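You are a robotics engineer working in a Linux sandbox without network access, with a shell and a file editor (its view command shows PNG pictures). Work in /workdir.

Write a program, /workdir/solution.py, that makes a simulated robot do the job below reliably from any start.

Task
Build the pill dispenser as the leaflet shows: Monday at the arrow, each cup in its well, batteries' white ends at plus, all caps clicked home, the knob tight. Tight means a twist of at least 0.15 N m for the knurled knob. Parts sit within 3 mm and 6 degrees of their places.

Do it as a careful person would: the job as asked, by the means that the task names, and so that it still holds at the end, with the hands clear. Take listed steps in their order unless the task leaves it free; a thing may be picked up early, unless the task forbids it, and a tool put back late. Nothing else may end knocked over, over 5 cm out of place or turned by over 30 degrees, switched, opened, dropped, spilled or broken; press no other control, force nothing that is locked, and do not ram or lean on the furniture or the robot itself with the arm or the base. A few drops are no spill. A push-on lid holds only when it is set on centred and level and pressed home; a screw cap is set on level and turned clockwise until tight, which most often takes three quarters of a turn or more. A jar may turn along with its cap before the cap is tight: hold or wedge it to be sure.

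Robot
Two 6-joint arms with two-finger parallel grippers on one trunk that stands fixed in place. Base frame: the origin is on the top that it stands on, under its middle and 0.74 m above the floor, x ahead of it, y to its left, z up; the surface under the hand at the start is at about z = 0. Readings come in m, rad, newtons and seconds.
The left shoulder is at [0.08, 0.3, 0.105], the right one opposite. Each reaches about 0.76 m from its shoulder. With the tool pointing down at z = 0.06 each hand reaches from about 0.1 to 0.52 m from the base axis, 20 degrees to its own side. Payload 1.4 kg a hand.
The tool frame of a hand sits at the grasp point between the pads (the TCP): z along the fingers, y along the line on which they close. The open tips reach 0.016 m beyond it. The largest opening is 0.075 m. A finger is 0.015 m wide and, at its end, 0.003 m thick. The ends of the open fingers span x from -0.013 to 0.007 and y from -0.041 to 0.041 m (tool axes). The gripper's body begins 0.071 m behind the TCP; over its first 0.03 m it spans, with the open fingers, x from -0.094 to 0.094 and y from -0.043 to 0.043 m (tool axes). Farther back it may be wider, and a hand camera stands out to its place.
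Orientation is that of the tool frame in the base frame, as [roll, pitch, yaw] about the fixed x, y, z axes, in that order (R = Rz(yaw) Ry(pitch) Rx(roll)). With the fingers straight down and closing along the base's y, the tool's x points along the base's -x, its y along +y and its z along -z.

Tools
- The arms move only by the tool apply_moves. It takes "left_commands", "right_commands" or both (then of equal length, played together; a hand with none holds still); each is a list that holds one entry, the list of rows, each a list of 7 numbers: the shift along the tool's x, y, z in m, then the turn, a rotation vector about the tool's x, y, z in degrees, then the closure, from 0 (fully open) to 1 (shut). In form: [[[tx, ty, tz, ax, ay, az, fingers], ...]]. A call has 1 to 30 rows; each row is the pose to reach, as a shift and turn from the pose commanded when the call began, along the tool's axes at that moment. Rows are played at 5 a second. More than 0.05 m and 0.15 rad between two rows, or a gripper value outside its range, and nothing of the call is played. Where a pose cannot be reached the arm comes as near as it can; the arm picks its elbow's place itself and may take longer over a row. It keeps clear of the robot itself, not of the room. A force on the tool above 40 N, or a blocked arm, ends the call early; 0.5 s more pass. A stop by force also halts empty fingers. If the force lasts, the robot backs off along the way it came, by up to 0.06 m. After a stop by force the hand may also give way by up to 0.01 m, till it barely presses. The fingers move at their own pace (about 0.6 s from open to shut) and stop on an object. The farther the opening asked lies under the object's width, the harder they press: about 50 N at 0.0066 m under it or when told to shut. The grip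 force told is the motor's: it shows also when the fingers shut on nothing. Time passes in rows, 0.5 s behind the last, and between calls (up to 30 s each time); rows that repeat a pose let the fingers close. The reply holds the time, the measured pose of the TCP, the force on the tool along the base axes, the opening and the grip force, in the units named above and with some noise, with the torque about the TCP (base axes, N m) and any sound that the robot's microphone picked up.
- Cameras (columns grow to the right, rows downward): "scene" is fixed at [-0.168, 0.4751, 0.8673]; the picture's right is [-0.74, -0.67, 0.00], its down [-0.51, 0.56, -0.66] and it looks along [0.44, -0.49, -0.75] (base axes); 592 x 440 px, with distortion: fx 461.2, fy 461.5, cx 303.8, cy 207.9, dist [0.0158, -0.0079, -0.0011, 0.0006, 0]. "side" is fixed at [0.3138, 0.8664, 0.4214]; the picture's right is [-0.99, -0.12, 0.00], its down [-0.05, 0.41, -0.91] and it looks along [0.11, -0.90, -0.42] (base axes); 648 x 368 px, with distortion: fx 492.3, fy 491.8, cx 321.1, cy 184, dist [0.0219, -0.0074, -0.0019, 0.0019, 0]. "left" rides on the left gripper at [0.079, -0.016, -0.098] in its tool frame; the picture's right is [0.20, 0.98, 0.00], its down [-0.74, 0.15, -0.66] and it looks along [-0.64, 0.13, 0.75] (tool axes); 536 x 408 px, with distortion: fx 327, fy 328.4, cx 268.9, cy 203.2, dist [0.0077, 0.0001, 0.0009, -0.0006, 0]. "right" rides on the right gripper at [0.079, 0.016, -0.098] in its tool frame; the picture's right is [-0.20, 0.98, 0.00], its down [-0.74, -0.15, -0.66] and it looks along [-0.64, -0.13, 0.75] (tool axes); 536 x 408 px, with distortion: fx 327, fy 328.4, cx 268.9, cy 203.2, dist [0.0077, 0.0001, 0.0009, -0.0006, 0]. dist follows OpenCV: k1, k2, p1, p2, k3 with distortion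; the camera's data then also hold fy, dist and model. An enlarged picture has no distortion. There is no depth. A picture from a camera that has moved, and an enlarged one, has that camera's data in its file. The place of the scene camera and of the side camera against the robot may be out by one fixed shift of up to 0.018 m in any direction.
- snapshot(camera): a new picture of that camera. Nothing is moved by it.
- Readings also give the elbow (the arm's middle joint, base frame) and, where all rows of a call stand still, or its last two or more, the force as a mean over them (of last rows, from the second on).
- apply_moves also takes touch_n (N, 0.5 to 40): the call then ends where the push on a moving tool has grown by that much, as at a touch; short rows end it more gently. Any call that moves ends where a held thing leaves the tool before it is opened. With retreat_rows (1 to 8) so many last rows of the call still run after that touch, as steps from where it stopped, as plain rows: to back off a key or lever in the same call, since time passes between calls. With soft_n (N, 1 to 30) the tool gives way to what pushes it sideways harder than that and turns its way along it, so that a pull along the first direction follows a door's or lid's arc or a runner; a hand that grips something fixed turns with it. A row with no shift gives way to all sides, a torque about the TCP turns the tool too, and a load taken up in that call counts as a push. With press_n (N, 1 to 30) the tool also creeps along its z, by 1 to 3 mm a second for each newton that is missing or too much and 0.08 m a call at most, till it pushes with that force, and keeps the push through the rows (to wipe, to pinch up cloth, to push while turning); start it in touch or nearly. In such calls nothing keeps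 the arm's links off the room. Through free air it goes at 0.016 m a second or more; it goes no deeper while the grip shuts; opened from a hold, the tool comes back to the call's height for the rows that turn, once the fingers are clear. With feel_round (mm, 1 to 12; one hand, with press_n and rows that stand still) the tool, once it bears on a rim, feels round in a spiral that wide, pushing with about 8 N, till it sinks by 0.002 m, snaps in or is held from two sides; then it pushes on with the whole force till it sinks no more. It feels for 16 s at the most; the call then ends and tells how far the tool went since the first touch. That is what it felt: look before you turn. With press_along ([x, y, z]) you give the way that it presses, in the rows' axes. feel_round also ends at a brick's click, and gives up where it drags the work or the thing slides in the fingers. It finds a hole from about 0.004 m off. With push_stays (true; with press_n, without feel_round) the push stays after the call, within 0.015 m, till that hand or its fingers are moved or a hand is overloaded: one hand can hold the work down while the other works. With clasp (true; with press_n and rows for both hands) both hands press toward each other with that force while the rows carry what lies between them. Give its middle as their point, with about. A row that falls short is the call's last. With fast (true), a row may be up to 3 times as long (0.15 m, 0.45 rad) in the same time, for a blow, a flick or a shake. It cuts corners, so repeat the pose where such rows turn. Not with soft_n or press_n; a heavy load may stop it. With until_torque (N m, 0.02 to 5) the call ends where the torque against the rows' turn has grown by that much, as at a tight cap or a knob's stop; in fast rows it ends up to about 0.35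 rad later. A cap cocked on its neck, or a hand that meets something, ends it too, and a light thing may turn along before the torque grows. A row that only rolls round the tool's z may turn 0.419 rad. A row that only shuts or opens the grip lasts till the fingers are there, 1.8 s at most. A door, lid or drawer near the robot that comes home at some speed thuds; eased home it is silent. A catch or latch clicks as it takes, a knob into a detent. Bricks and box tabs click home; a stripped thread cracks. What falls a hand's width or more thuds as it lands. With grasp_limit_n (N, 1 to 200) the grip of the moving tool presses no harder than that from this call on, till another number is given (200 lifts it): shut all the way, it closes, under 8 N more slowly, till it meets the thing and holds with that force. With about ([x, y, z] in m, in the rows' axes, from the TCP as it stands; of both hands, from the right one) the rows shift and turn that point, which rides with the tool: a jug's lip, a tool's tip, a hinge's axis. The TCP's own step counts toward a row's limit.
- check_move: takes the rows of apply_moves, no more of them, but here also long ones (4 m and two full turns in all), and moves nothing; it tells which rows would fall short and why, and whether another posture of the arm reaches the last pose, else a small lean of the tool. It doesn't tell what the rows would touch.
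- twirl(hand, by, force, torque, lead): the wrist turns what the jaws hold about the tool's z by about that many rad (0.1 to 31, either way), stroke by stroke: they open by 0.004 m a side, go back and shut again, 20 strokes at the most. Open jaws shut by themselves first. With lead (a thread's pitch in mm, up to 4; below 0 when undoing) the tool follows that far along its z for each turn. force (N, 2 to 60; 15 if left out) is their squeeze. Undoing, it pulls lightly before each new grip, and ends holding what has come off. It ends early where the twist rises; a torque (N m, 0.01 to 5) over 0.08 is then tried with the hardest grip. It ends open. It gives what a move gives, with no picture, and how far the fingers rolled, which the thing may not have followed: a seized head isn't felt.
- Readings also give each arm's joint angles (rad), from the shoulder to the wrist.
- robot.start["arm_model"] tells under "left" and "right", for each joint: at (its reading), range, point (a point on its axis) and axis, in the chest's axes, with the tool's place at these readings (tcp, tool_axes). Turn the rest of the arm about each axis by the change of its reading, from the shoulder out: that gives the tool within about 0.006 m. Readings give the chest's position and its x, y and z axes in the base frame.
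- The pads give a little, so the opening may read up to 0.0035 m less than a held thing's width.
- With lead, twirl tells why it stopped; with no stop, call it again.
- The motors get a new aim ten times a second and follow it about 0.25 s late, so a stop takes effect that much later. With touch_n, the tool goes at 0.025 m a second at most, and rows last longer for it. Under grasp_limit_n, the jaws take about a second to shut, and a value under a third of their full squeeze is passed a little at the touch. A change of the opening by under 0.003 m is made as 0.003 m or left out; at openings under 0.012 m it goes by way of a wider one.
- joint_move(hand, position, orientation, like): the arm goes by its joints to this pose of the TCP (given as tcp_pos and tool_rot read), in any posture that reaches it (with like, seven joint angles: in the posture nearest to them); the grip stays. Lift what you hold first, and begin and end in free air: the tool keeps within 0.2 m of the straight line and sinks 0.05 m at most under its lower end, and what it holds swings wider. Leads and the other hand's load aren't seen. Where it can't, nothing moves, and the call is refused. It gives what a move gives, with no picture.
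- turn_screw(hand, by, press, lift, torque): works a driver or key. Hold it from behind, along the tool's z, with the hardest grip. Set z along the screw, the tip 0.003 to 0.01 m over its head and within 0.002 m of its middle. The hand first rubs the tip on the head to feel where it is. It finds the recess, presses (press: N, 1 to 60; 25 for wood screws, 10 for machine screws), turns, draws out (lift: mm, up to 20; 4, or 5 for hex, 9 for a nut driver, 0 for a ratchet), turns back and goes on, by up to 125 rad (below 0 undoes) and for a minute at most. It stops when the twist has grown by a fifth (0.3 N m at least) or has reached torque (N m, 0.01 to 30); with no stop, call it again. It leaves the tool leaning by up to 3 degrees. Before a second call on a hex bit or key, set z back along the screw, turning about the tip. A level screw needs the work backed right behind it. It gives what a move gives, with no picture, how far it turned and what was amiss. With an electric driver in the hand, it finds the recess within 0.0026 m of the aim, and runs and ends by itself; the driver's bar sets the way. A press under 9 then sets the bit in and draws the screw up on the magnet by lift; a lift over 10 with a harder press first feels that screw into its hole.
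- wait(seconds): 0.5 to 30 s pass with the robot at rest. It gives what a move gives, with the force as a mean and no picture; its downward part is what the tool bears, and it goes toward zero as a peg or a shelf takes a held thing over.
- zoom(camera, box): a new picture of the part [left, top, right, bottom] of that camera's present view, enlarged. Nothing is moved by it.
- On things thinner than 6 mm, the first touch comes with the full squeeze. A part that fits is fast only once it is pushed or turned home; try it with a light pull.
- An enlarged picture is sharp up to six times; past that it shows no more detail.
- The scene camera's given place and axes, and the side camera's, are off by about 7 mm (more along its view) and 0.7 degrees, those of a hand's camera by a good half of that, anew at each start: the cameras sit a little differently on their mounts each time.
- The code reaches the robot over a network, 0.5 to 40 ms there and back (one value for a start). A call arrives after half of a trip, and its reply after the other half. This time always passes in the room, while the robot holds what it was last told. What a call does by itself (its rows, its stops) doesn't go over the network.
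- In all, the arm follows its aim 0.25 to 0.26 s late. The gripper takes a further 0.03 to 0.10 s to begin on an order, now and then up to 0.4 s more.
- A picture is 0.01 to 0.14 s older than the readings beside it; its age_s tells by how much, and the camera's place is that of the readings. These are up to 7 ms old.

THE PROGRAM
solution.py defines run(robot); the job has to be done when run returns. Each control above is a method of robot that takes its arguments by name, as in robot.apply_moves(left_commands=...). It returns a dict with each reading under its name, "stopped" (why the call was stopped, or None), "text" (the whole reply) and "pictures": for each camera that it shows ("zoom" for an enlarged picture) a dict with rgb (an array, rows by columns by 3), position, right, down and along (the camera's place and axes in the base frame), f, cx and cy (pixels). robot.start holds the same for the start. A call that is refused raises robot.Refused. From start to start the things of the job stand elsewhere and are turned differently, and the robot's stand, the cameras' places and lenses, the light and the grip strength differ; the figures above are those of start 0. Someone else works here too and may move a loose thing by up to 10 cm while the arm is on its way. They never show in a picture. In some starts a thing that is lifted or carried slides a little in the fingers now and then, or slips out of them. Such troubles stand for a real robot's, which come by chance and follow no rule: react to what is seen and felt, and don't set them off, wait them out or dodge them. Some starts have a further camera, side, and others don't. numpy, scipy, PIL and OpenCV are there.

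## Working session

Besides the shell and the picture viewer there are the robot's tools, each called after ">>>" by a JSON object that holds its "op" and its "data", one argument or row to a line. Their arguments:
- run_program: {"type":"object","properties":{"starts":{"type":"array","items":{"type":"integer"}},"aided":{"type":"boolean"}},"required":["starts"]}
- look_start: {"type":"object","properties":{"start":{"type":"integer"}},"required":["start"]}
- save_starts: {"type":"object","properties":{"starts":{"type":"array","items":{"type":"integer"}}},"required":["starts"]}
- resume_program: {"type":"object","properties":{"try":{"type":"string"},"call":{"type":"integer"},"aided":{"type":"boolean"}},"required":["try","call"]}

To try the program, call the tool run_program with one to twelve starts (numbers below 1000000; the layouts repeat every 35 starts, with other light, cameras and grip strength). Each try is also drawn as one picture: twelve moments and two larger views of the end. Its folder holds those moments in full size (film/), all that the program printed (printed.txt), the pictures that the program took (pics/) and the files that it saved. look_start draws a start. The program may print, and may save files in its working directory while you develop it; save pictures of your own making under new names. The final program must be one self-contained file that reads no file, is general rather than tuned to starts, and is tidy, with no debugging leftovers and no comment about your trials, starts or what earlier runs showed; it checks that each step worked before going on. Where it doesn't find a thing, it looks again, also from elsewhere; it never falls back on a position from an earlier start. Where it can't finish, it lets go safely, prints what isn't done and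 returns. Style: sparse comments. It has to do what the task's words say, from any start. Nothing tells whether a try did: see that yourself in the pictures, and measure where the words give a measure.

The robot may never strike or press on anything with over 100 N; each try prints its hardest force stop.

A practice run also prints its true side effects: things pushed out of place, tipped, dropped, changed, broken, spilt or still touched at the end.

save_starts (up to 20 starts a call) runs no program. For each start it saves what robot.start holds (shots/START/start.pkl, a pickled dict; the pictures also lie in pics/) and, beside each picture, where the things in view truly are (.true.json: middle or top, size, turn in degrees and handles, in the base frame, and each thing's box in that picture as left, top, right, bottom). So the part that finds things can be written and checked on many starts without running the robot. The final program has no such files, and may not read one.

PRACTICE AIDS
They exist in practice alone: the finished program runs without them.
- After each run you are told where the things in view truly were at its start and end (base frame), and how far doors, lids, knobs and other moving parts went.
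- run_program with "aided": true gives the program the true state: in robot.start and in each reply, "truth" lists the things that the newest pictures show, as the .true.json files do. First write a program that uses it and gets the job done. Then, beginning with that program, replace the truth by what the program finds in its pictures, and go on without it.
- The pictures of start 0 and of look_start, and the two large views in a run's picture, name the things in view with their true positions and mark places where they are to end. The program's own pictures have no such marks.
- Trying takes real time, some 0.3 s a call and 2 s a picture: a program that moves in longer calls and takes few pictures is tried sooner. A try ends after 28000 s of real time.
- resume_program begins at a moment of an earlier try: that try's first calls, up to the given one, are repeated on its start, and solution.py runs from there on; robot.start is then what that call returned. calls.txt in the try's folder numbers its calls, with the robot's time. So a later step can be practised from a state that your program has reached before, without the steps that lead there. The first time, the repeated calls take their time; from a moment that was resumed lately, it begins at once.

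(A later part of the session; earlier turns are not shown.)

>>> {"op": "run_program", "data": {
  "starts": [213,221,184,185,187,188,189,190,191,192,193,195]
}}

```text
start 213: the program ran to its end; ended at 1103 s after 1587 calls; force stops 0; side effects: none; picture: runs/047_start213/film.png
truly, at the start (base frame, m): dispenser base middle [0.342, -0.369, 0.05], turned 89.0 degrees; monday dose cup middle [0.263, -0.61, 0.016], turned 76.0 degrees; tuesday dose cup middle [0.091, -0.458, 0.016], turned 46.0 degrees; wednesday dose cup middle [0.254, -0.714, 0.016], turned 46.0 degrees; thursday dose cup middle [0.362, -0.535, 0.016], turned -65.0 degrees; friday dose cup middle [0.1, -0.58, 0.016], turned -163.0 degrees; saturday dose cup middle [0.252, -0.785, 0.016], turned -138.0 degrees; sunday dose cup middle [0.26, -0.507, 0.016], turned -108.0 degrees; cup wheel middle [0.351, -0.154, 0.015], turned 93.0 degrees; dispenser cover middle [0.487, -0.748, 0.029], turned -93.0 degrees; cover washer middle [0.44, -0.544, 0.013], turned -103.0 degrees; dispenser battery middle [0.536, -0.047, 0.007], turned -150.0 degrees; dispenser battery middle [0.176, -0.013, 0.007], turned 104.0 degrees; battery hatch middle [0.067, -0.144, 0.011], turned -130.0 degrees; alarm lens middle [0.534, 0.027, 0.012], turned -67.0 degrees; window lid middle [0.267, 0.074, 0.012], turned 154.0 degrees
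truly, at the end (base frame, m): dispenser base middle [0.305, -0.326, 0.05], turned 91.0 degrees; monday dose cup middle [0.321, -0.325, 0.05], turned 127.0 degrees; tuesday dose cup middle [0.298, -0.282, 0.05], turned 167.0 degrees; wednesday dose cup middle [0.252, -0.273, 0.05], turned 177.0 degrees; thursday dose cup middle [0.214, -0.304, 0.05], turned 36.0 degrees; friday dose cup middle [0.216, -0.353, 0.05], turned -132.0 degrees; saturday dose cup middle [0.254, -0.381, 0.05], turned -38.0 degrees; sunday dose cup middle [0.301, -0.369, 0.05], turned -96.0 degrees; cup wheel middle [0.265, -0.327, 0.045], turned 92.0 degrees; dispenser cover middle [0.272, -0.327, 0.057], turned 90.0 degrees; cover washer middle [0.266, -0.326, 0.087], turned -86.0 degrees; dispenser battery middle [0.387, -0.361, 0.037], turned 91.0 degrees; dispenser battery middle [0.416, -0.36, 0.037], turned 91.0 degrees; battery hatch middle [0.402, -0.361, 0.038], turned -89.0 degrees; alarm lens middle [0.386, -0.275, 0.04], turned -27.0 degrees; window lid middle [0.321, -0.326, 0.082], turned 91.0 degrees

start 221: the program ran to its end; ended at 1101 s after 1700 calls; force stops 0; side effects: none; picture: runs/047_start221/film.png
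truly, at the start (base frame, m): dispenser base middle [0.36, -0.386, 0.05], turned -90.0 degrees; monday dose cup middle [0.305, -0.627, 0.016], turned -55.0 degrees; tuesday dose cup middle [0.129, -0.434, 0.016], turned 179.0 degrees; wednesday dose cup middle [0.26, -0.7, 0.016], turned 7.0 degrees; thursday dose cup middle [0.377, -0.539, 0.016], turned -105.0 degrees; friday dose cup middle [0.089, -0.553, 0.016], turned 2.0 degrees; saturday dose cup middle [0.36, -0.708, 0.016], turned 177.0 degrees; sunday dose cup middle [0.361, -0.6, 0.016], turned -74.0 degrees; cup wheel middle [0.39, -0.145, 0.015], turned -32.0 degrees; dispenser cover middle [0.516, -0.699, 0.029], turned 100.0 degrees; cover washer middle [0.452, -0.526, 0.013], turned -89.0 degrees; dispenser battery middle [0.147, -0.305, 0.007], turned -45.0 degrees; dispenser battery middle [0.174, -0.418, 0.007], turned -90.0 degrees; battery hatch middle [0.069, -0.135, 0.011], turned 117.0 degrees; alarm lens middle [0.517, 0.042, 0.012], turned 155.0 degrees; window lid middle [0.271, 0.085, 0.012], turned -65.0 degrees
truly, at the end (base frame, m): dispenser base middle [0.36, -0.386, 0.05], turned -90.0 degrees; monday dose cup middle [0.345, -0.385, 0.05], turned -67.0 degrees; tuesday dose cup middle [0.365, -0.429, 0.05], turned 169.0 degrees; wednesday dose cup middle [0.411, -0.44, 0.05], turned 45.0 degrees; thursday dose cup middle [0.45, -0.412, 0.05], turned -57.0 degrees; friday dose cup middle [0.451, -0.363, 0.05], turned 91.0 degrees; saturday dose cup middle [0.414, -0.332, 0.05], turned -135.0 degrees; sunday dose cup middle [0.367, -0.342, 0.05], turned 25.0 degrees; cup wheel middle [0.4, -0.386, 0.045], turned -91.0 degrees; dispenser cover middle [0.394, -0.386, 0.057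], turned -91.0 degrees; cover washer middle [0.401, -0.386, 0.087], turned -78.0 degrees; dispenser battery middle [0.25, -0.349, 0.037], turned -91.0 degrees; dispenser battery middle [0.279, -0.349, 0.038], turned -91.0 degrees; battery hatch middle [0.264, -0.349, 0.038], turned -90.0 degrees; alarm lens middle [0.278, -0.435, 0.04], turned 14.0 degrees; window lid middle [0.345, -0.385, 0.082], turned -91.0 degrees

start 184: the program ran to its end; ended at 1356 s after 2004 calls; force stops 0; side effects: none; picture: runs/047_start184/film.png
truly, at the start (base frame, m): dispenser base middle [0.36, -0.08, 0.05], turned -90.0 degrees; monday dose cup middle [0.356, -0.3, 0.016], turned 87.0 degrees; tuesday dose cup middle [0.172, -0.216, 0.016], turned 26.0 degrees; wednesday dose cup middle [0.231, -0.332, 0.016], turned -100.0 degrees; thursday dose cup middle [0.385, -0.236, 0.016], turned -119.0 degrees; friday dose cup middle [0.178, -0.279, 0.016], turned -142.0 degrees; saturday dose cup middle [0.201, -0.402, 0.016], turned 92.0 degrees; sunday dose cup middle [0.301, -0.261, 0.016], turned -84.0 degrees; cup wheel middle [0.415, 0.145, 0.015], turned -50.0 degrees; dispenser cover middle [0.494, -0.408, 0.029], turned 11.0 degrees; cover washer middle [0.456, -0.222, 0.013], turned -67.0 degrees; dispenser battery middle [0.127, -0.185, 0.007], turned 86.0 degrees; dispenser battery middle [0.265, 0.209, 0.007], turned 87.0 degrees; battery hatch middle [0.025, 0.141, 0.011], turned 89.0 degrees; alarm lens middle [0.355, 0.353, 0.012], turned -156.0 degrees; window lid middle [0.137, 0.039, 0.012], turned 168.0 degrees
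truly, at the end (base frame, m): dispenser base middle [0.361, -0.08, 0.05], turned -90.0 degrees; monday dose cup middle [0.345, -0.081, 0.05], turned -142.0 degrees; tuesday dose cup middle [0.367, -0.124, 0.05], turned -86.0 degrees; wednesday dose cup middle [0.414, -0.133, 0.05], turned -20.0 degrees; thursday dose cup middle [0.452, -0.103, 0.05], turned -79.0 degrees; friday dose cup middle [0.451, -0.056, 0.05], turned -172.0 degrees; saturday dose cup middle [0.412, -0.026, 0.05], turned -158.0 degrees; sunday dose cup middle [0.365, -0.036, 0.05], turned -53.0 degrees; cup wheel middle [0.401, -0.08, 0.045], turned -89.0 degrees; dispenser cover middle [0.394, -0.08, 0.057], turned -91.0 degrees; dispenser battery middle [0.279, -0.044, 0.037], turned -90.0 degrees; dispenser battery middle [0.25, -0.044, 0.037], turned -90.0 degrees; battery hatch middle [0.265, -0.044, 0.038], turned 90.0 degrees; alarm lens middle [0.279, -0.13, 0.04], turned 43.0 degrees; window lid middle [0.345, -0.08, 0.082], turned 89.0 degrees; knurled knob middle [0.401, -0.08, 0.098], turned 91.0 degrees

start 185: the program ran to its end; ended at 1418 s after 1918 calls; force stops 0; side effects: none; picture: runs/047_start185/film.png
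truly, at the start (base frame, m): dispenser base middle [0.361, 0.007, 0.05], turned -92.0 degrees; monday dose cup middle [0.327, -0.261, 0.016], turned -86.0 degrees; tuesday dose cup middle [0.19, -0.075, 0.016], turned -10.0 degrees; wednesday dose cup middle [0.257, -0.217, 0.016], turned -22.0 degrees; thursday dose cup middle [0.327, -0.147, 0.016], turned 103.0 degrees; friday dose cup middle [0.243, -0.322, 0.016], turned 10.0 degrees; saturday dose cup middle [0.336, -0.334, 0.016], turned 170.0 degrees; sunday dose cup middle [0.225, -0.147, 0.016], turned -177.0 degrees; cup wheel middle [0.415, 0.245, 0.015], turned -50.0 degrees; dispenser cover middle [0.47, -0.323, 0.029], turned 175.0 degrees; cover washer middle [0.446, -0.15, 0.013], turned -78.0 degrees; dispenser battery middle [0.196, 0.15, 0.007], turned 177.0 degrees; dispenser battery middle [0.139, 0.033, 0.007], turned 83.0 degrees; battery hatch middle [0.202, 0.461, 0.011], turned -38.0 degrees; alarm lens middle [0.244, 0.364, 0.012], turned -136.0 degrees; window lid middle [0.097, 0.177, 0.012], turned 116.0 degrees
truly, at the end (base frame, m): dispenser base middle [0.361, 0.007, 0.05], turned -92.0 degrees; monday dose cup middle [0.346, 0.007, 0.05], turned -76.0 degrees; tuesday dose cup middle [0.366, -0.036, 0.05], turned 9.0 degrees; wednesday dose cup middle [0.413, -0.048, 0.05], turned 39.0 degrees; thursday dose cup middle [0.452, -0.019, 0.05], turned 51.0 degrees; friday dose cup middle [0.454, 0.029, 0.05], turned 139.0 degrees; saturday dose cup middle [0.416, 0.06, 0.05], turned -50.0 degrees; sunday dose cup middle [0.369, 0.05, 0.05], turned -159.0 degrees; cup wheel middle [0.402, 0.006, 0.045], turned -92.0 degrees; dispenser cover middle [0.395, 0.006, 0.057],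 turned -91.0 degrees; cover washer middle [0.401, 0.005, 0.087], turned -62.0 degrees; dispenser battery middle [0.281, 0.045, 0.037], turned -93.0 degrees; dispenser battery middle [0.252, 0.046, 0.037], turned -92.0 degrees; battery hatch middle [0.266, 0.046, 0.038], turned -91.0 degrees; alarm lens middle [0.278, -0.041, 0.04], turned -177.0 degrees; window lid middle [0.346, 0.007, 0.082], turned 89.0 degrees

start 187: the program ran to its end; ended at 1426 s after 2105 calls; force stops 0; side effects: none; picture: runs/047_start187/film.png
truly, at the start (base frame, m): dispenser base middle [0.36, 0.12, 0.05], turned -90.0 degrees; monday dose cup middle [0.257, -0.16, 0.016], turned 179.0 degrees; tuesday dose cup middle [0.189, -0.035, 0.016], turned 132.0 degrees; wednesday dose cup middle [0.095, -0.056, 0.016], turned 127.0 degrees; thursday dose cup middle [0.356, -0.078, 0.016], turned -105.0 degrees; friday dose cup middle [0.302, -0.1, 0.016], turned -92.0 degrees; saturday dose cup middle [0.313, -0.162, 0.016], turned -101.0 degrees; sunday dose cup middle [0.319, -0.011, 0.016], turned -120.0 degrees; cup wheel middle [0.393, 0.354, 0.015], turned -173.0 degrees; dispenser cover middle [0.467, -0.248, 0.029], turned -21.0 degrees; cover washer middle [0.444, -0.064, 0.013], turned -88.0 degrees; dispenser battery middle [0.253, -0.04, 0.007], turned 56.0 degrees; dispenser battery middle [0.298, 0.535, 0.007], turned 42.0 degrees; battery hatch middle [0.125, 0.503, 0.011], turned 22.0 degrees; alarm lens middle [0.156, 0.392, 0.012], turned 89.0 degrees; window lid middle [0.134, 0.184, 0.012], turned 52.0 degrees
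truly, at the end (base frame, m): dispenser base middle [0.36, 0.121, 0.05], turned -90.0 degrees; monday dose cup middle [0.345, 0.12, 0.05], turned -39.0 degrees; tuesday dose cup middle [0.366, 0.076, 0.05], turned 172.0 degrees; wednesday dose cup middle [0.413, 0.066, 0.05], turned -142.0 degrees; thursday dose cup middle [0.45, 0.097, 0.05], turned -26.0 degrees; friday dose cup middle [0.451, 0.144, 0.05], turned -80.0 degrees; saturday dose cup middle [0.412, 0.174, 0.05], turned -91.0 degrees; sunday dose cup middle [0.365, 0.164, 0.05], turned -30.0 degrees; cup wheel middle [0.4, 0.12, 0.045], turned -90.0 degrees; dispenser cover middle [0.394, 0.12, 0.057], turned -90.0 degrees; cover washer middle [0.4, 0.121, 0.087], turned -80.0 degrees; dispenser battery middle [0.278, 0.156, 0.037], turned -89.0 degrees; dispenser battery middle [0.249, 0.156, 0.037], turned -89.0 degrees; battery hatch middle [0.264, 0.156, 0.038], turned -90.0 degrees; alarm lens middle [0.278, 0.071, 0.04], turned 69.0 degrees; window lid middle [0.344, 0.12, 0.082], turned -180.0 degrees

start 188: the program ran to its end; ended at 1220 s after 1816 calls; force stops 0; side effects: none; picture: runs/047_start188/film.png
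truly, at the start (base frame, m): dispenser base middle [0.36, -0.08, 0.05], turned -90.0 degrees; monday dose cup middle [0.238, -0.347, 0.016], turned -80.0 degrees; tuesday dose cup middle [0.163, -0.284, 0.016], turned -6.0 degrees; wednesday dose cup middle [0.11, -0.439, 0.016], turned -73.0 degrees; thursday dose cup middle [0.383, -0.227, 0.016], turned 161.0 degrees; friday dose cup middle [0.231, -0.233, 0.016], turned -58.0 degrees; saturday dose cup middle [0.234, -0.401, 0.016], turned -67.0 degrees; sunday dose cup middle [0.328, -0.236, 0.016], turned -166.0 degrees; cup wheel middle [0.374, 0.161, 0.015], turned -81.0 degrees; dispenser cover middle [0.498, -0.461, 0.029], turned 51.0 degrees; cover washer middle [0.478, -0.239, 0.013], turned -111.0 degrees; dispenser battery middle [0.115, 0.066, 0.007], turned -54.0 degrees; dispenser battery middle [0.147, -0.085, 0.007], turned 38.0 degrees; battery hatch middle [0.171, 0.192, 0.011], turned -176.0 degrees; alarm lens middle [0.338, 0.345, 0.012], turned 177.0 degrees; window lid middle [0.14, -0.007, 0.012], turned -43.0 degrees
truly, at the end (base frame, m): dispenser base middle [0.361, -0.079, 0.05], turned -90.0 degrees; monday dose cup middle [0.345, -0.08, 0.05], turned 81.0 degrees; tuesday dose cup middle [0.367, -0.123, 0.05], turned -175.0 degrees; wednesday dose cup middle [0.414, -0.132, 0.05], turned 66.0 degrees; thursday dose cup middle [0.451, -0.102, 0.05], turned -109.0 degrees; friday dose cup middle [0.45, -0.053, 0.05], turned -28.0 degrees; saturday dose cup middle [0.412, -0.025, 0.05], turned 34.0 degrees; sunday dose cup middle [0.365, -0.036, 0.05], turned -134.0 degrees; cup wheel middle [0.4, -0.079, 0.045], turned -89.0 degrees; dispenser cover middle [0.394, -0.079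, 0.057], turned -90.0 degrees; cover washer middle [0.4, -0.079, 0.087], turned -83.0 degrees; dispenser battery middle [0.25, -0.044, 0.037], turned -90.0 degrees; dispenser battery middle [0.279, -0.043, 0.037], turned -89.0 degrees; battery hatch middle [0.264, -0.043, 0.038], turned 90.0 degrees; alarm lens middle [0.279, -0.129, 0.04], turned 8.0 degrees; window lid middle [0.344, -0.079, 0.082], turned -90.0 degrees

start 189: the program ran to its end; ended at 1475 s after 2210 calls; force stops 0; side effects: none; picture: runs/047_start189/film.png
truly, at the start (base frame, m): dispenser base middle [0.36, -0.18, 0.05], turned -90.0 degrees; monday dose cup middle [0.314, -0.46, 0.016], turned -17.0 degrees; tuesday dose cup middle [0.245, -0.336, 0.016], turned 161.0 degrees; wednesday dose cup middle [0.222, -0.478, 0.016], turned 129.0 degrees; thursday dose cup middle [0.372, -0.34, 0.016], turned -110.0 degrees; friday dose cup middle [0.164, -0.282, 0.016], turned -28.0 degrees; saturday dose cup middle [0.287, -0.583, 0.016], turned 146.0 degrees; sunday dose cup middle [0.303, -0.324, 0.016], turned 39.0 degrees; cup wheel middle [0.396, 0.047, 0.015], turned -63.0 degrees; dispenser cover middle [0.518, -0.551, 0.029], turned -159.0 degrees; cover washer middle [0.466, -0.362, 0.013], turned -70.0 degrees; dispenser battery middle [0.137, -0.064, 0.007], turned -31.0 degrees; dispenser battery middle [0.379, 0.233, 0.007], turned -106.0 degrees; battery hatch middle [0.113, 0.017, 0.011], turned -91.0 degrees; alarm lens middle [0.114, 0.161, 0.012], turned 91.0 degrees; window lid middle [0.211, 0.135, 0.012], turned 21.0 degrees
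truly, at the end (base frame, m): dispenser base middle [0.305, -0.151, 0.05], turned -89.0 degrees; monday dose cup middle [0.29, -0.152, 0.05], turned 83.0 degrees; tuesday dose cup middle [0.311, -0.195, 0.05], turned 121.0 degrees; wednesday dose cup middle [0.358, -0.204, 0.05], turned -168.0 degrees; thursday dose cup middle [0.396, -0.175, 0.05], turned -50.0 degrees; friday dose cup middle [0.394, -0.126, 0.05], turned -58.0 degrees; saturday dose cup middle [0.357, -0.096, 0.05], turned 166.0 degrees; sunday dose cup middle [0.31, -0.108, 0.05], turned 89.0 degrees; cup wheel middle [0.345, -0.151, 0.045], turned -89.0 degrees; dispenser cover middle [0.338, -0.151, 0.057], turned -90.0 degrees; cover washer middle [0.345, -0.151, 0.087], turned -39.0 degrees; dispenser battery middle [0.223, -0.116, 0.037], turned -90.0 degrees; dispenser battery middle [0.194, -0.116, 0.037], turned -89.0 degrees; battery hatch middle [0.209, -0.116, 0.038], turned -90.0 degrees; alarm lens middle [0.224, -0.202, 0.04], turned -66.0 degrees; window lid middle [0.289, -0.151, 0.082], turned -89.0 degrees

start 190: the program ran to its end; ended at 1114 s after 1697 calls; force stops 0; side effects: none; picture: runs/047_start190/film.png
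truly, at the start (base frame, m): dispenser base middle [0.322, -0.332, 0.05], turned -92.0 degrees; monday dose cup middle [0.25, -0.63, 0.016], turned 125.0 degrees; tuesday dose cup middle [0.202, -0.517, 0.016], turned 114.0 degrees; wednesday dose cup middle [0.194, -0.728, 0.016], turned 85.0 degrees; thursday dose cup middle [0.333, -0.539, 0.016], turned -131.0 degrees; friday dose cup middle [0.025, -0.467, 0.016], turned -5.0 degrees; saturday dose cup middle [0.313, -0.747, 0.016], turned 78.0 degrees; sunday dose cup middle [0.282, -0.461, 0.016], turned -7.0 degrees; cup wheel middle [0.339, -0.095, 0.015], turned 177.0 degrees; dispenser cover middle [0.493, -0.709, 0.029], turned 4.0 degrees; cover washer middle [0.424, -0.488, 0.013], turned -92.0 degrees; dispenser battery middle [0.142, 0.041, 0.007], turned -124.0 degrees; battery hatch middle [0.172, -0.055, 0.011], turned 170.0 degrees; alarm lens middle [0.324, 0.076, 0.012], turned 101.0 degrees; window lid middle [0.132, -0.137, 0.012], turned -6.0 degrees; knurled knob middle [0.267, 0.045, 0.01], turned 57.0 degrees
truly, at the end (base frame, m): dispenser base middle [0.322, -0.332, 0.05], turned -92.0 degrees; monday dose cup middle [0.306, -0.332, 0.05], turned 113.0 degrees; tuesday dose cup middle [0.326, -0.375, 0.05], turned 152.0 degrees; wednesday dose cup middle [0.373, -0.387, 0.05], turned -176.0 degrees; thursday dose cup middle [0.411, -0.358, 0.05], turned -93.0 degrees; friday dose cup middle [0.412, -0.309, 0.05], turned 44.0 degrees; saturday dose cup middle [0.375, -0.28, 0.05], turned -155.0 degrees; sunday dose cup middle [0.328, -0.289, 0.05], turned 83.0 degrees; cup wheel middle [0.362, -0.333, 0.045], turned -91.0 degrees; dispenser cover middle [0.356, -0.333, 0.057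], turned -93.0 degrees; dispenser battery middle [0.241, -0.293, 0.037], turned -92.0 degrees; battery hatch middle [0.227, -0.292, 0.038], turned -92.0 degrees; alarm lens middle [0.238, -0.379, 0.04], turned 9.0 degrees; window lid middle [0.306, -0.331, 0.082], turned -2.0 degrees; knurled knob middle [0.362, -0.333, 0.098], turned -23.0 degrees; worn walker wheel middle [0.197, 0.427, 0.017], turned -70.0 degrees

start 191: the program ran to its end; ended at 1071 s after 1649 calls; force stops 0; side effects: none; picture: runs/047_start191/film.png
truly, at the start (base frame, m): dispenser base middle [0.367, 0.035, 0.05], turned -94.0 degrees; monday dose cup middle [0.309, -0.231, 0.016], turned -89.0 degrees; tuesday dose cup middle [0.1, -0.085, 0.016], turned -16.0 degrees; wednesday dose cup middle [0.217, -0.356, 0.016], turned -95.0 degrees; thursday dose cup middle [0.397, -0.102, 0.016], turned -124.0 degrees; friday dose cup middle [0.228, -0.217, 0.016], turned 164.0 degrees; saturday dose cup middle [0.209, -0.306, 0.016], turned -73.0 degrees; sunday dose cup middle [0.182, 0.008, 0.016], turned -39.0 degrees; cup wheel middle [0.365, 0.259, 0.015], turned -174.0 degrees; dispenser cover middle [0.519, -0.335, 0.029], turned 136.0 degrees; cover washer middle [0.46, -0.107, 0.013], turned -82.0 degrees; dispenser battery middle [0.122, 0.054, 0.007], turned -101.0 degrees; dispenser battery middle [0.452, 0.472, 0.007], turned 10.0 degrees; battery hatch middle [0.178, 0.419, 0.011], turned -102.0 degrees; alarm lens middle [0.172, -0.052, 0.012], turned -59.0 degrees; window lid middle [0.309, 0.402, 0.012], turned 133.0 degrees
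truly, at the end (base frame, m): dispenser base middle [0.367, 0.036, 0.05], turned -93.0 degrees; monday dose cup middle [0.352, 0.037, 0.05], turned -1.0 degrees; tuesday dose cup middle [0.371, -0.007, 0.05], turned 31.0 degrees; wednesday dose cup middle [0.417, -0.02, 0.05], turned 23.0 degrees; thursday dose cup middle [0.457, 0.007, 0.05], turned -138.0 degrees; friday dose cup middle [0.459, 0.056, 0.05], turned -153.0 degrees; saturday dose cup middle [0.422, 0.088, 0.05], turned 55.0 degrees; sunday dose cup middle [0.375, 0.079, 0.05], turned -51.0 degrees; cup wheel middle [0.407, 0.034, 0.045], turned -93.0 degrees; dispenser cover middle [0.401, 0.034, 0.057], turned -93.0 degrees; dispenser battery middle [0.259, 0.079, 0.037], turned -94.0 degrees; dispenser battery middle [0.288, 0.077, 0.037], turned -93.0 degrees; battery hatch middle [0.273, 0.078, 0.038], turned 87.0 degrees; alarm lens middle [0.282, -0.009, 0.04], turned -31.0 degrees; window lid middle [0.352, 0.037, 0.082], turned 87.0 degrees; knurled knob middle [0.407, 0.034, 0.098], turned 80.0 degrees

start 192: the program ran to its end; ended at 1372 s after 2026 calls; force stops 0; side effects: none; picture: runs/047_start192/film.png
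truly, at the start (base frame, m): dispenser base middle [0.36, -0.18, 0.05], turned -90.0 degrees; monday dose cup middle [0.259, -0.448, 0.016], turned -91.0 degrees; tuesday dose cup middle [0.142, -0.257, 0.016], turned 107.0 degrees; wednesday dose cup middle [0.161, -0.46, 0.016], turned 157.0 degrees; thursday dose cup middle [0.395, -0.311, 0.016], turned 71.0 degrees; friday dose cup middle [0.132, -0.351, 0.016], turned -136.0 degrees; saturday dose cup middle [0.308, -0.511, 0.016], turned -139.0 degrees; sunday dose cup middle [0.288, -0.362, 0.016], turned -83.0 degrees; cup wheel middle [0.415, 0.045, 0.015], turned -50.0 degrees; dispenser cover middle [0.493, -0.541, 0.029], turned -98.0 degrees; cover washer middle [0.444, -0.383, 0.013], turned -54.0 degrees; dispenser battery middle [0.178, -0.158, 0.007], turned 19.0 degrees; dispenser battery middle [0.279, 0.015, 0.007], turned -74.0 degrees; battery hatch middle [0.162, 0.166, 0.011], turned 98.0 degrees; alarm lens middle [0.322, 0.232, 0.012], turned 86.0 degrees; window lid middle [0.194, 0.005, 0.012], turned -49.0 degrees
truly, at the end (base frame, m): dispenser base middle [0.359, -0.18, 0.05], turned -90.0 degrees; monday dose cup middle [0.344, -0.18, 0.05], turned 27.0 degrees; tuesday dose cup middle [0.365, -0.223, 0.05], turned -114.0 degrees; wednesday dose cup middle [0.412, -0.234, 0.05], turned -114.0 degrees; thursday dose cup middle [0.45, -0.205, 0.05], turned 169.0 degrees; friday dose cup middle [0.45, -0.157, 0.05], turned 44.0 degrees; saturday dose cup middle [0.413, -0.126, 0.05], turned -70.0 degrees; sunday dose cup middle [0.365, -0.136, 0.05], turned -33.0 degrees; cup wheel middle [0.4, -0.18, 0.045], turned -91.0 degrees; dispenser cover middle [0.393, -0.18, 0.057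], turned -90.0 degrees; cover washer middle [0.399, -0.18, 0.087], turned -19.0 degrees; dispenser battery middle [0.249, -0.144, 0.037], turned -90.0 degrees; battery hatch middle [0.263, -0.144, 0.038], turned 90.0 degrees; alarm lens middle [0.277, -0.23, 0.04], turned 100.0 degrees; window lid middle [0.344, -0.181, 0.082], turned -90.0 degrees; knurled knob middle [0.399, -0.18, 0.098], turned 177.0 degrees

start 193: the program ran to its end; ended at 1186 s after 1708 calls; force stops 0; side effects: none; picture: runs/047_start193/film.png
truly, at the start (base frame, m): dispenser base middle [0.31, -0.13, 0.05], turned -90.0 degrees; monday dose cup middle [0.283, -0.368, 0.016], turned -2.0 degrees; tuesday dose cup middle [0.133, -0.22, 0.016], turned -55.0 degrees; wednesday dose cup middle [0.079, -0.538, 0.016], turned -24.0 degrees; thursday dose cup middle [0.339, -0.285, 0.016], turned -88.0 degrees; friday dose cup middle [0.301, -0.431, 0.016], turned 133.0 degrees; saturday dose cup middle [0.255, -0.488, 0.016], turned 152.0 degrees; sunday dose cup middle [0.16, -0.289, 0.016], turned -85.0 degrees; cup wheel middle [0.285, 0.144, 0.015], turned -47.0 degrees; dispenser cover middle [0.469, -0.511, 0.029], turned 153.0 degrees; cover washer middle [0.412, -0.285, 0.013], turned -63.0 degrees; dispenser battery middle [0.119, -0.025, 0.007], turned 148.0 degrees; battery hatch middle [0.076, -0.141, 0.011], turned 42.0 degrees; alarm lens middle [0.112, 0.14, 0.012], turned 4.0 degrees; window lid middle [0.302, 0.316, 0.012], turned -42.0 degrees; knurled knob middle [0.535, 0.217, 0.01], turned 21.0 degrees
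truly, at the end (base frame, m): dispenser base middle [0.31, -0.13, 0.05], turned -90.0 degrees; monday dose cup middle [0.295, -0.129, 0.05], turned 138.0 degrees; tuesday dose cup middle [0.315, -0.173, 0.05], turned 75.0 degrees; wednesday dose cup middle [0.361, -0.184, 0.05], turned -125.0 degrees; thursday dose cup middle [0.4, -0.155, 0.05], turned -39.0 degrees; friday dose cup middle [0.4, -0.107, 0.05], turned -169.0 degrees; saturday dose cup middle [0.364, -0.076, 0.05], turned -89.0 degrees; sunday dose cup middle [0.316, -0.086, 0.05], turned 105.0 degrees; cup wheel middle [0.35, -0.13, 0.045], turned -91.0 degrees; dispenser cover middle [0.343, -0.129, 0.057], turned -90.0 degrees; dispenser battery middle [0.2, -0.094, 0.037], turned -90.0 degrees; battery hatch middle [0.214, -0.094, 0.038], turned 91.0 degrees; alarm lens middle [0.229, -0.18, 0.04], turned 65.0 degrees; window lid middle [0.294, -0.129, 0.082], turned -180.0 degrees; knurled knob middle [0.35, -0.129, 0.098], turned -45.0 degrees; new walker wheel middle [0.205, 0.47, 0.017], turned -90.0 degrees

start 195: the program ran to its end; ended at 1331 s after 2013 calls; force stops 0; side effects: none; picture: runs/047_start195/film.png
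truly, at the start (base frame, m): dispenser base middle [0.371, -0.019, 0.05], turned -92.0 degrees; monday dose cup middle [0.376, -0.247, 0.016], turned -122.0 degrees; tuesday dose cup middle [0.191, -0.252, 0.016], turned -81.0 degrees; wednesday dose cup middle [0.246, -0.462, 0.016], turned -161.0 degrees; thursday dose cup middle [0.284, -0.181, 0.016], turned -28.0 degrees; friday dose cup middle [0.101, -0.14, 0.016], turned -156.0 degrees; saturday dose cup middle [0.295, -0.314, 0.016], turned -47.0 degrees; sunday dose cup middle [0.179, -0.058, 0.016], turned -84.0 degrees; cup wheel middle [0.413, 0.201, 0.015], turned 80.0 degrees; dispenser cover middle [0.561, -0.372, 0.029], turned -36.0 degrees; cover washer middle [0.487, -0.15, 0.013], turned -89.0 degrees; dispenser battery middle [0.276, 0.161, 0.007], turned 122.0 degrees; dispenser battery middle [0.18, -0.121, 0.007], turned 93.0 degrees; battery hatch middle [0.284, 0.378, 0.011], turned 55.0 degrees; alarm lens middle [0.205, 0.214, 0.012], turned -26.0 degrees; window lid middle [0.448, 0.353, 0.012], turned 16.0 degrees
truly, at the end (base frame, m): dispenser base middle [0.372, -0.018, 0.05], turned -92.0 degrees; monday dose cup middle [0.356, -0.017, 0.05], turned -65.0 degrees; tuesday dose cup middle [0.376, -0.061, 0.05], turned -14.0 degrees; wednesday dose cup middle [0.421, -0.073, 0.05], turned 96.0 degrees; thursday dose cup middle [0.461, -0.044, 0.05], turned -102.0 degrees; friday dose cup middle [0.462, 0.003, 0.05], turned -108.0 degrees; saturday dose cup middle [0.427, 0.035, 0.05], turned 91.0 degrees; sunday dose cup middle [0.379, 0.026, 0.05], turned -106.0 degrees; cup wheel middle [0.412, -0.019, 0.045], turned -92.0 degrees; dispenser cover middle [0.405, -0.018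, 0.057], turned -92.0 degrees; cover washer middle [0.411, -0.019, 0.087], turned -74.0 degrees; dispenser battery middle [0.292, 0.021, 0.037], turned -92.0 degrees; dispenser battery middle [0.263, 0.022, 0.037], turned -92.0 degrees; battery hatch middle [0.277, 0.021, 0.038], turned -92.0 degrees; alarm lens middle [0.289, -0.065, 0.04], turned -88.0 degrees; window lid middle [0.356, -0.017, 0.082], turned -2.0 degrees
```

```bash
cd /workdir; cmp solution.py dev/solution_047.py.txt && echo same; cat runs/047_*/printed.txt; python - <<'EOF'
import cv2,glob,numpy as np
ims=[]
for s in (213,221,184,185,187,188,189,190,191,192,193,195):
    f=sorted(glob.glob(f'/workdir/runs/047_start{s}/pics/*_zoom.png'),key=lambda p:int(p.split('/')[-1].split('_')[0]))
    im=cv2.resize(cv2.imread(f[-2]),(420,320)); cv2.putText(im,str(s),(4,20),0,0.7,(0,255,255),2); ims.append(im)
cv2.imwrite('/workdir/v/end.png',np.vstack([np.hstack(ims[i:i+4]) for i in (0,4,8)]))
ims=[]
for s in (213,221,184,185,187,188,189,190,191,192,193,195):
    f=sorted(glob.glob(f'/workdir/runs/047_start{s}/film/*.png'))[-1]
    im=cv2.resize(cv2.imread(f),(480,357),interpolation=cv2.INTER_AREA); cv2.putText(im,str(s),(4,20),0,0.7,(0,255,255),2); ims.append(im)
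cv2.imwrite('/workdir/v/end2.png',np.vstack([np.hstack(ims[i:i+4]) for i in (0,4,8)]))
EOF
```

```text
same
```

View /workdir/v/end.png

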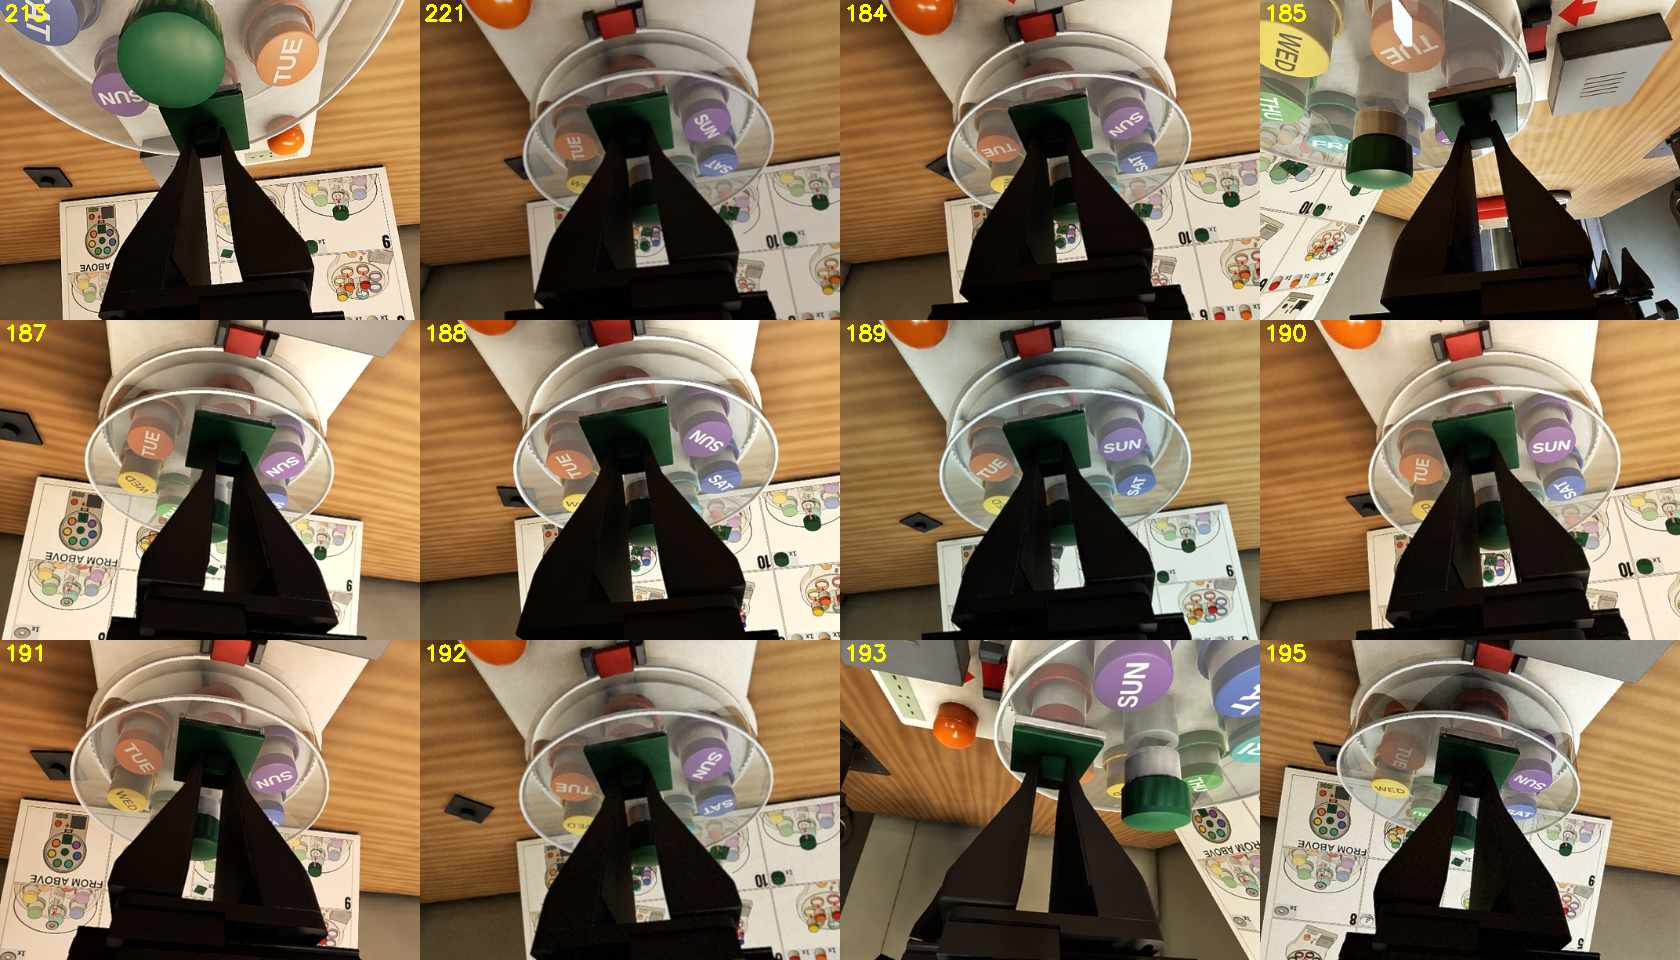

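View /workdir/v/end2.png

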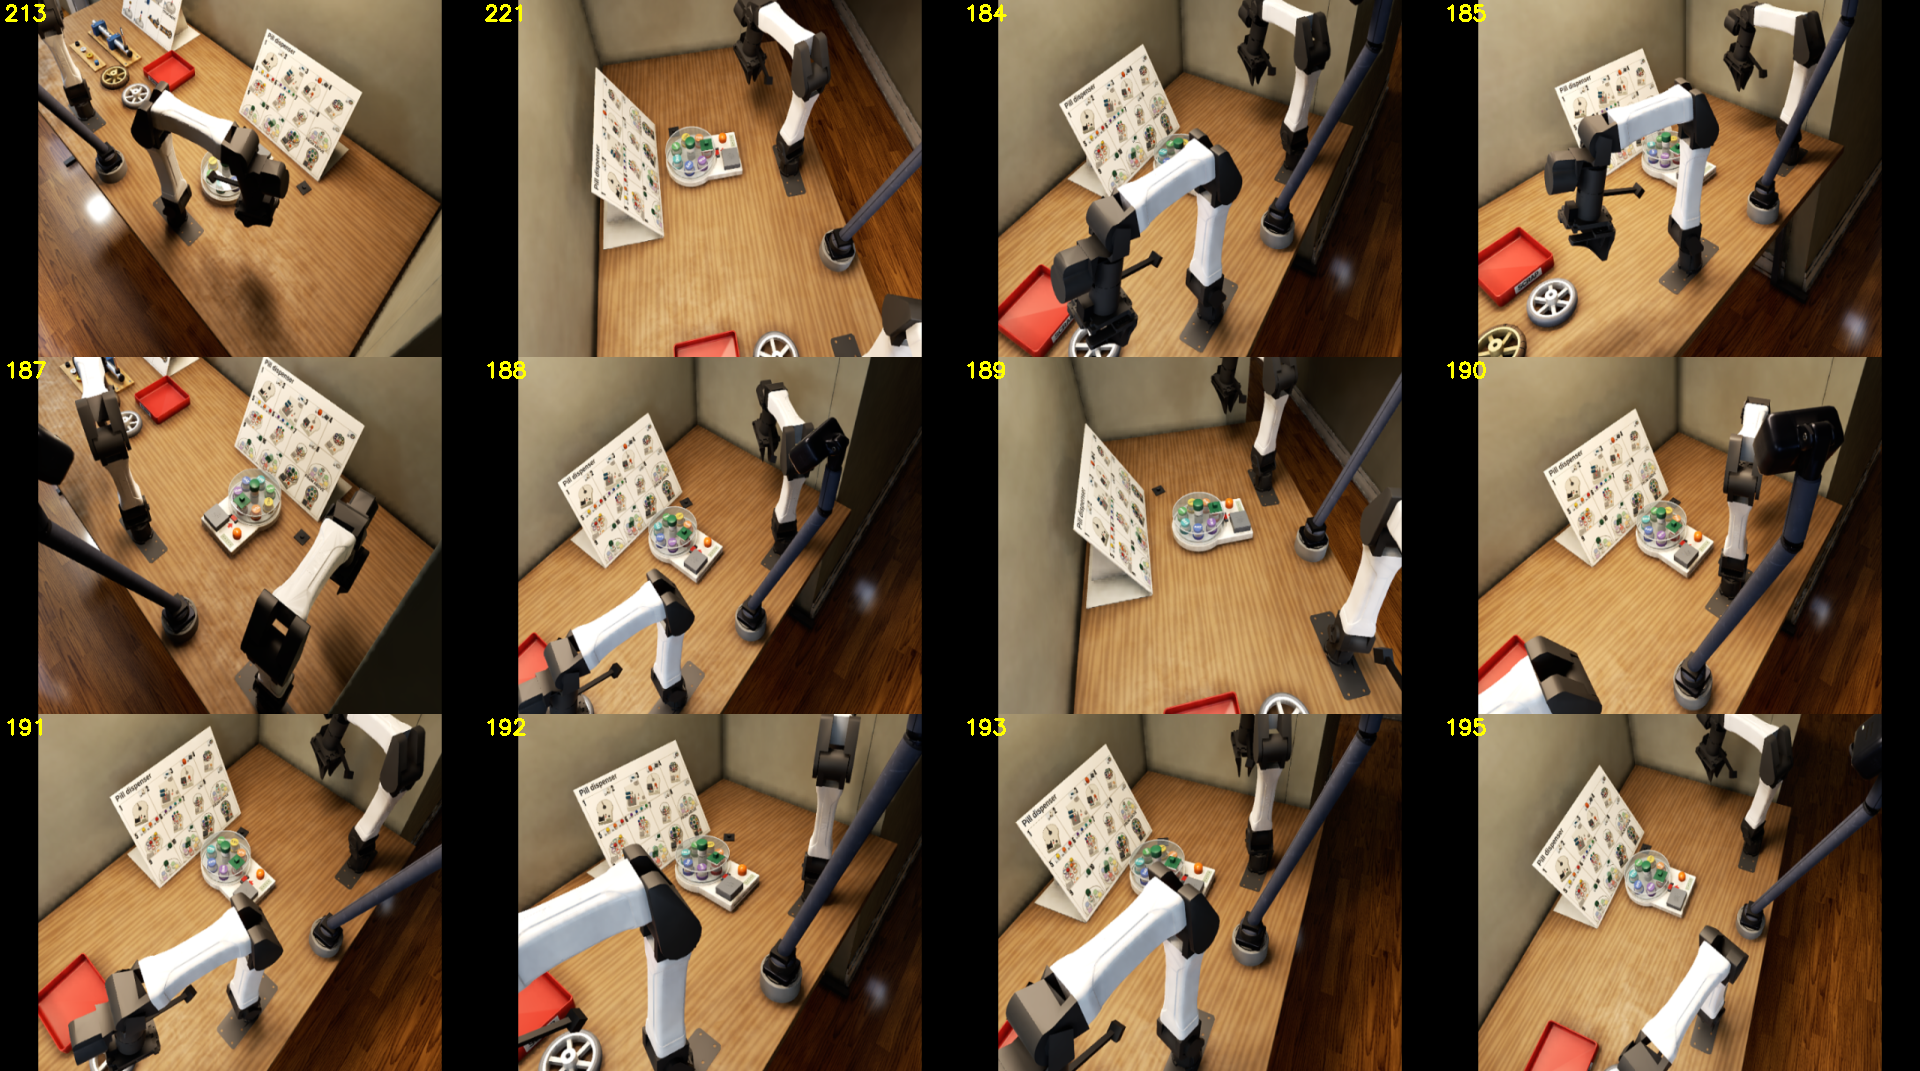

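```bash
cd /workdir && cmp solution.py dev/solution_047.py.txt && echo same && wc -l solution.py && python3 -m py_compile solution.py && echo compiles && echo '--- imports / file access / truth' && grep -nE '^(import|from) |open\(|imwrite|imread|pickle|np\.save|np\.load|truth|DEBUG|debug|os\.' solution.py; echo '--- prints'; grep -n 'print(' solution.py; echo '--- comments'; grep -n '#' solution.py | head -100
```

```text
same
2098 solution.py
compiles
--- imports / file access / truth
6:import copy
7:import itertools
8:import re
9:from functools import partial
11:import cv2
12:import numpy as np
13:from scipy.optimize import least_squares, linear_sum_assignment
14:from scipy.sparse.csgraph import shortest_path
15:from scipy.spatial import ConvexHull
16:from scipy.spatial.transform import Rotation
--- prints
2095:            print(f'Gave up, as {trouble}. Not done:', ', '.join(words for words, _, _ in steps[number:]))
2098:        print(f'The hands are not clear, as {trouble}.')
--- comments
43:# ---------------------------------------------------------------- geometry (on single poses or stacks of them)
126:# ---------------------------------------------------------------- solids
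136:        self.edges = edges  # which to look for: s silhouettes, f the foot's rim, c creases; e: light or dark, either way
277:# ---------------------------------------------------------------- the parts (mm, from the middle of each one's foot)
344:UPTURNED_BORE = [disc(5.5, (18.6, 18.75), BLACK, edges='sfe')]  # the knob's, when it lies upside down
353:# Where the robot's own guard against touching itself may begin to hold the arms back
379:        self.place = None  # its pose on the table, or on its host once it is home
381:        self.carrier = None  # the stand that it lies on
446:# ---------------------------------------------------------------- fitting models to pictures
689:# ---------------------------------------------------------------- the arms
697:STIFFNESS = np.array([80, 80, 80, 10, 10, 10])  # of the joints, in N m per rad
698:FRICTION = np.array([3.5, 7, 7, 5.5, 5, 4.5]) * 0.001  # by how much they usually trail their aim
700:# Joint offsets, the sag of two wrist joints, a shift of the whole arm and a last tweak of the camera's mount
704:# Balls (x, y, z, radius) round one finger, y from its pad, and round the rest of the hand
710:BULK = np.r_[7:12, 19:24 + len(PALM)]  # those of a hand's balls that have no business near the table
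711:# Balls round the arm: how far along its skeleton, and radius in mm
758:        self.shunned = []  # (pose of the tool, cost) where it was refused or had no luck
844:            if norm(turn - before) > np.pi:  # past half a turn: go on the same way round
947:# ---------------------------------------------------------------- planning
951:PINCH = np.array([0, 0, 0.011])  # where the pads meet a part, in the tool frame
1193:            costs += 7 * np.maximum(TILTS - 24 * DEG, 0)  # the camera would see it nearly edge on
1306:# ---------------------------------------------------------------- looking
1313:        self.marks = []  # (name, pose) of a large part for each spell in which it stood still
1314:        self.sightings = []  # (arm, mark, joint angles, pose before the camera, doubt)
1675:# ---------------------------------------------------------------- the job
1687:        self.aimed = None  # the arm that is at work and the pose that it makes for
1839:                part.tip = -1.5 * MM  # off its stand, it is pinched with the fingertips on what it lies on
1898:        # What a single camera misjudges most is distance, so later tries go mainly farther and nearer.
2068:            if isinstance(trouble, NoWay):  # a part may only seem out of reach
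```

```bash
cd /workdir && ls runs | grep '^047' && for d in runs/047_*; do echo "== $d: $(wc -c < $d/printed.txt) bytes printed; $(wc -l < $d/calls.txt) calls"; done; ls runs/047_start213; tail -5 runs/047_start213/calls.txt | cut -c1-200
```

```text
047_start184
047_start185
047_start187
047_start188
047_start189
047_start190
047_start191
047_start192
047_start193
047_start195
047_start213
047_start221
== runs/047_start184: 0 bytes printed; 2004 calls
== runs/047_start185: 0 bytes printed; 1918 calls
== runs/047_start187: 0 bytes printed; 2105 calls
== runs/047_start188: 0 bytes printed; 1816 calls
== runs/047_start189: 0 bytes printed; 2210 calls
== runs/047_start190: 0 bytes printed; 1697 calls
== runs/047_start191: 0 bytes printed; 1649 calls
== runs/047_start192: 0 bytes printed; 2026 calls
== runs/047_start193: 0 bytes printed; 1708 calls
== runs/047_start195: 0 bytes printed; 2013 calls
== runs/047_start213: 0 bytes printed; 1587 calls
== runs/047_start221: 0 bytes printed; 1700 calls
calls.txt
film
film.png
pics
printed.txt
solution.py
1583 1099.5 s check_move
1584 1100.7 s apply_moves
1585 1100.7 s check_move
1586 1100.7 s check_move
1587 1103.4 s apply_moves
```

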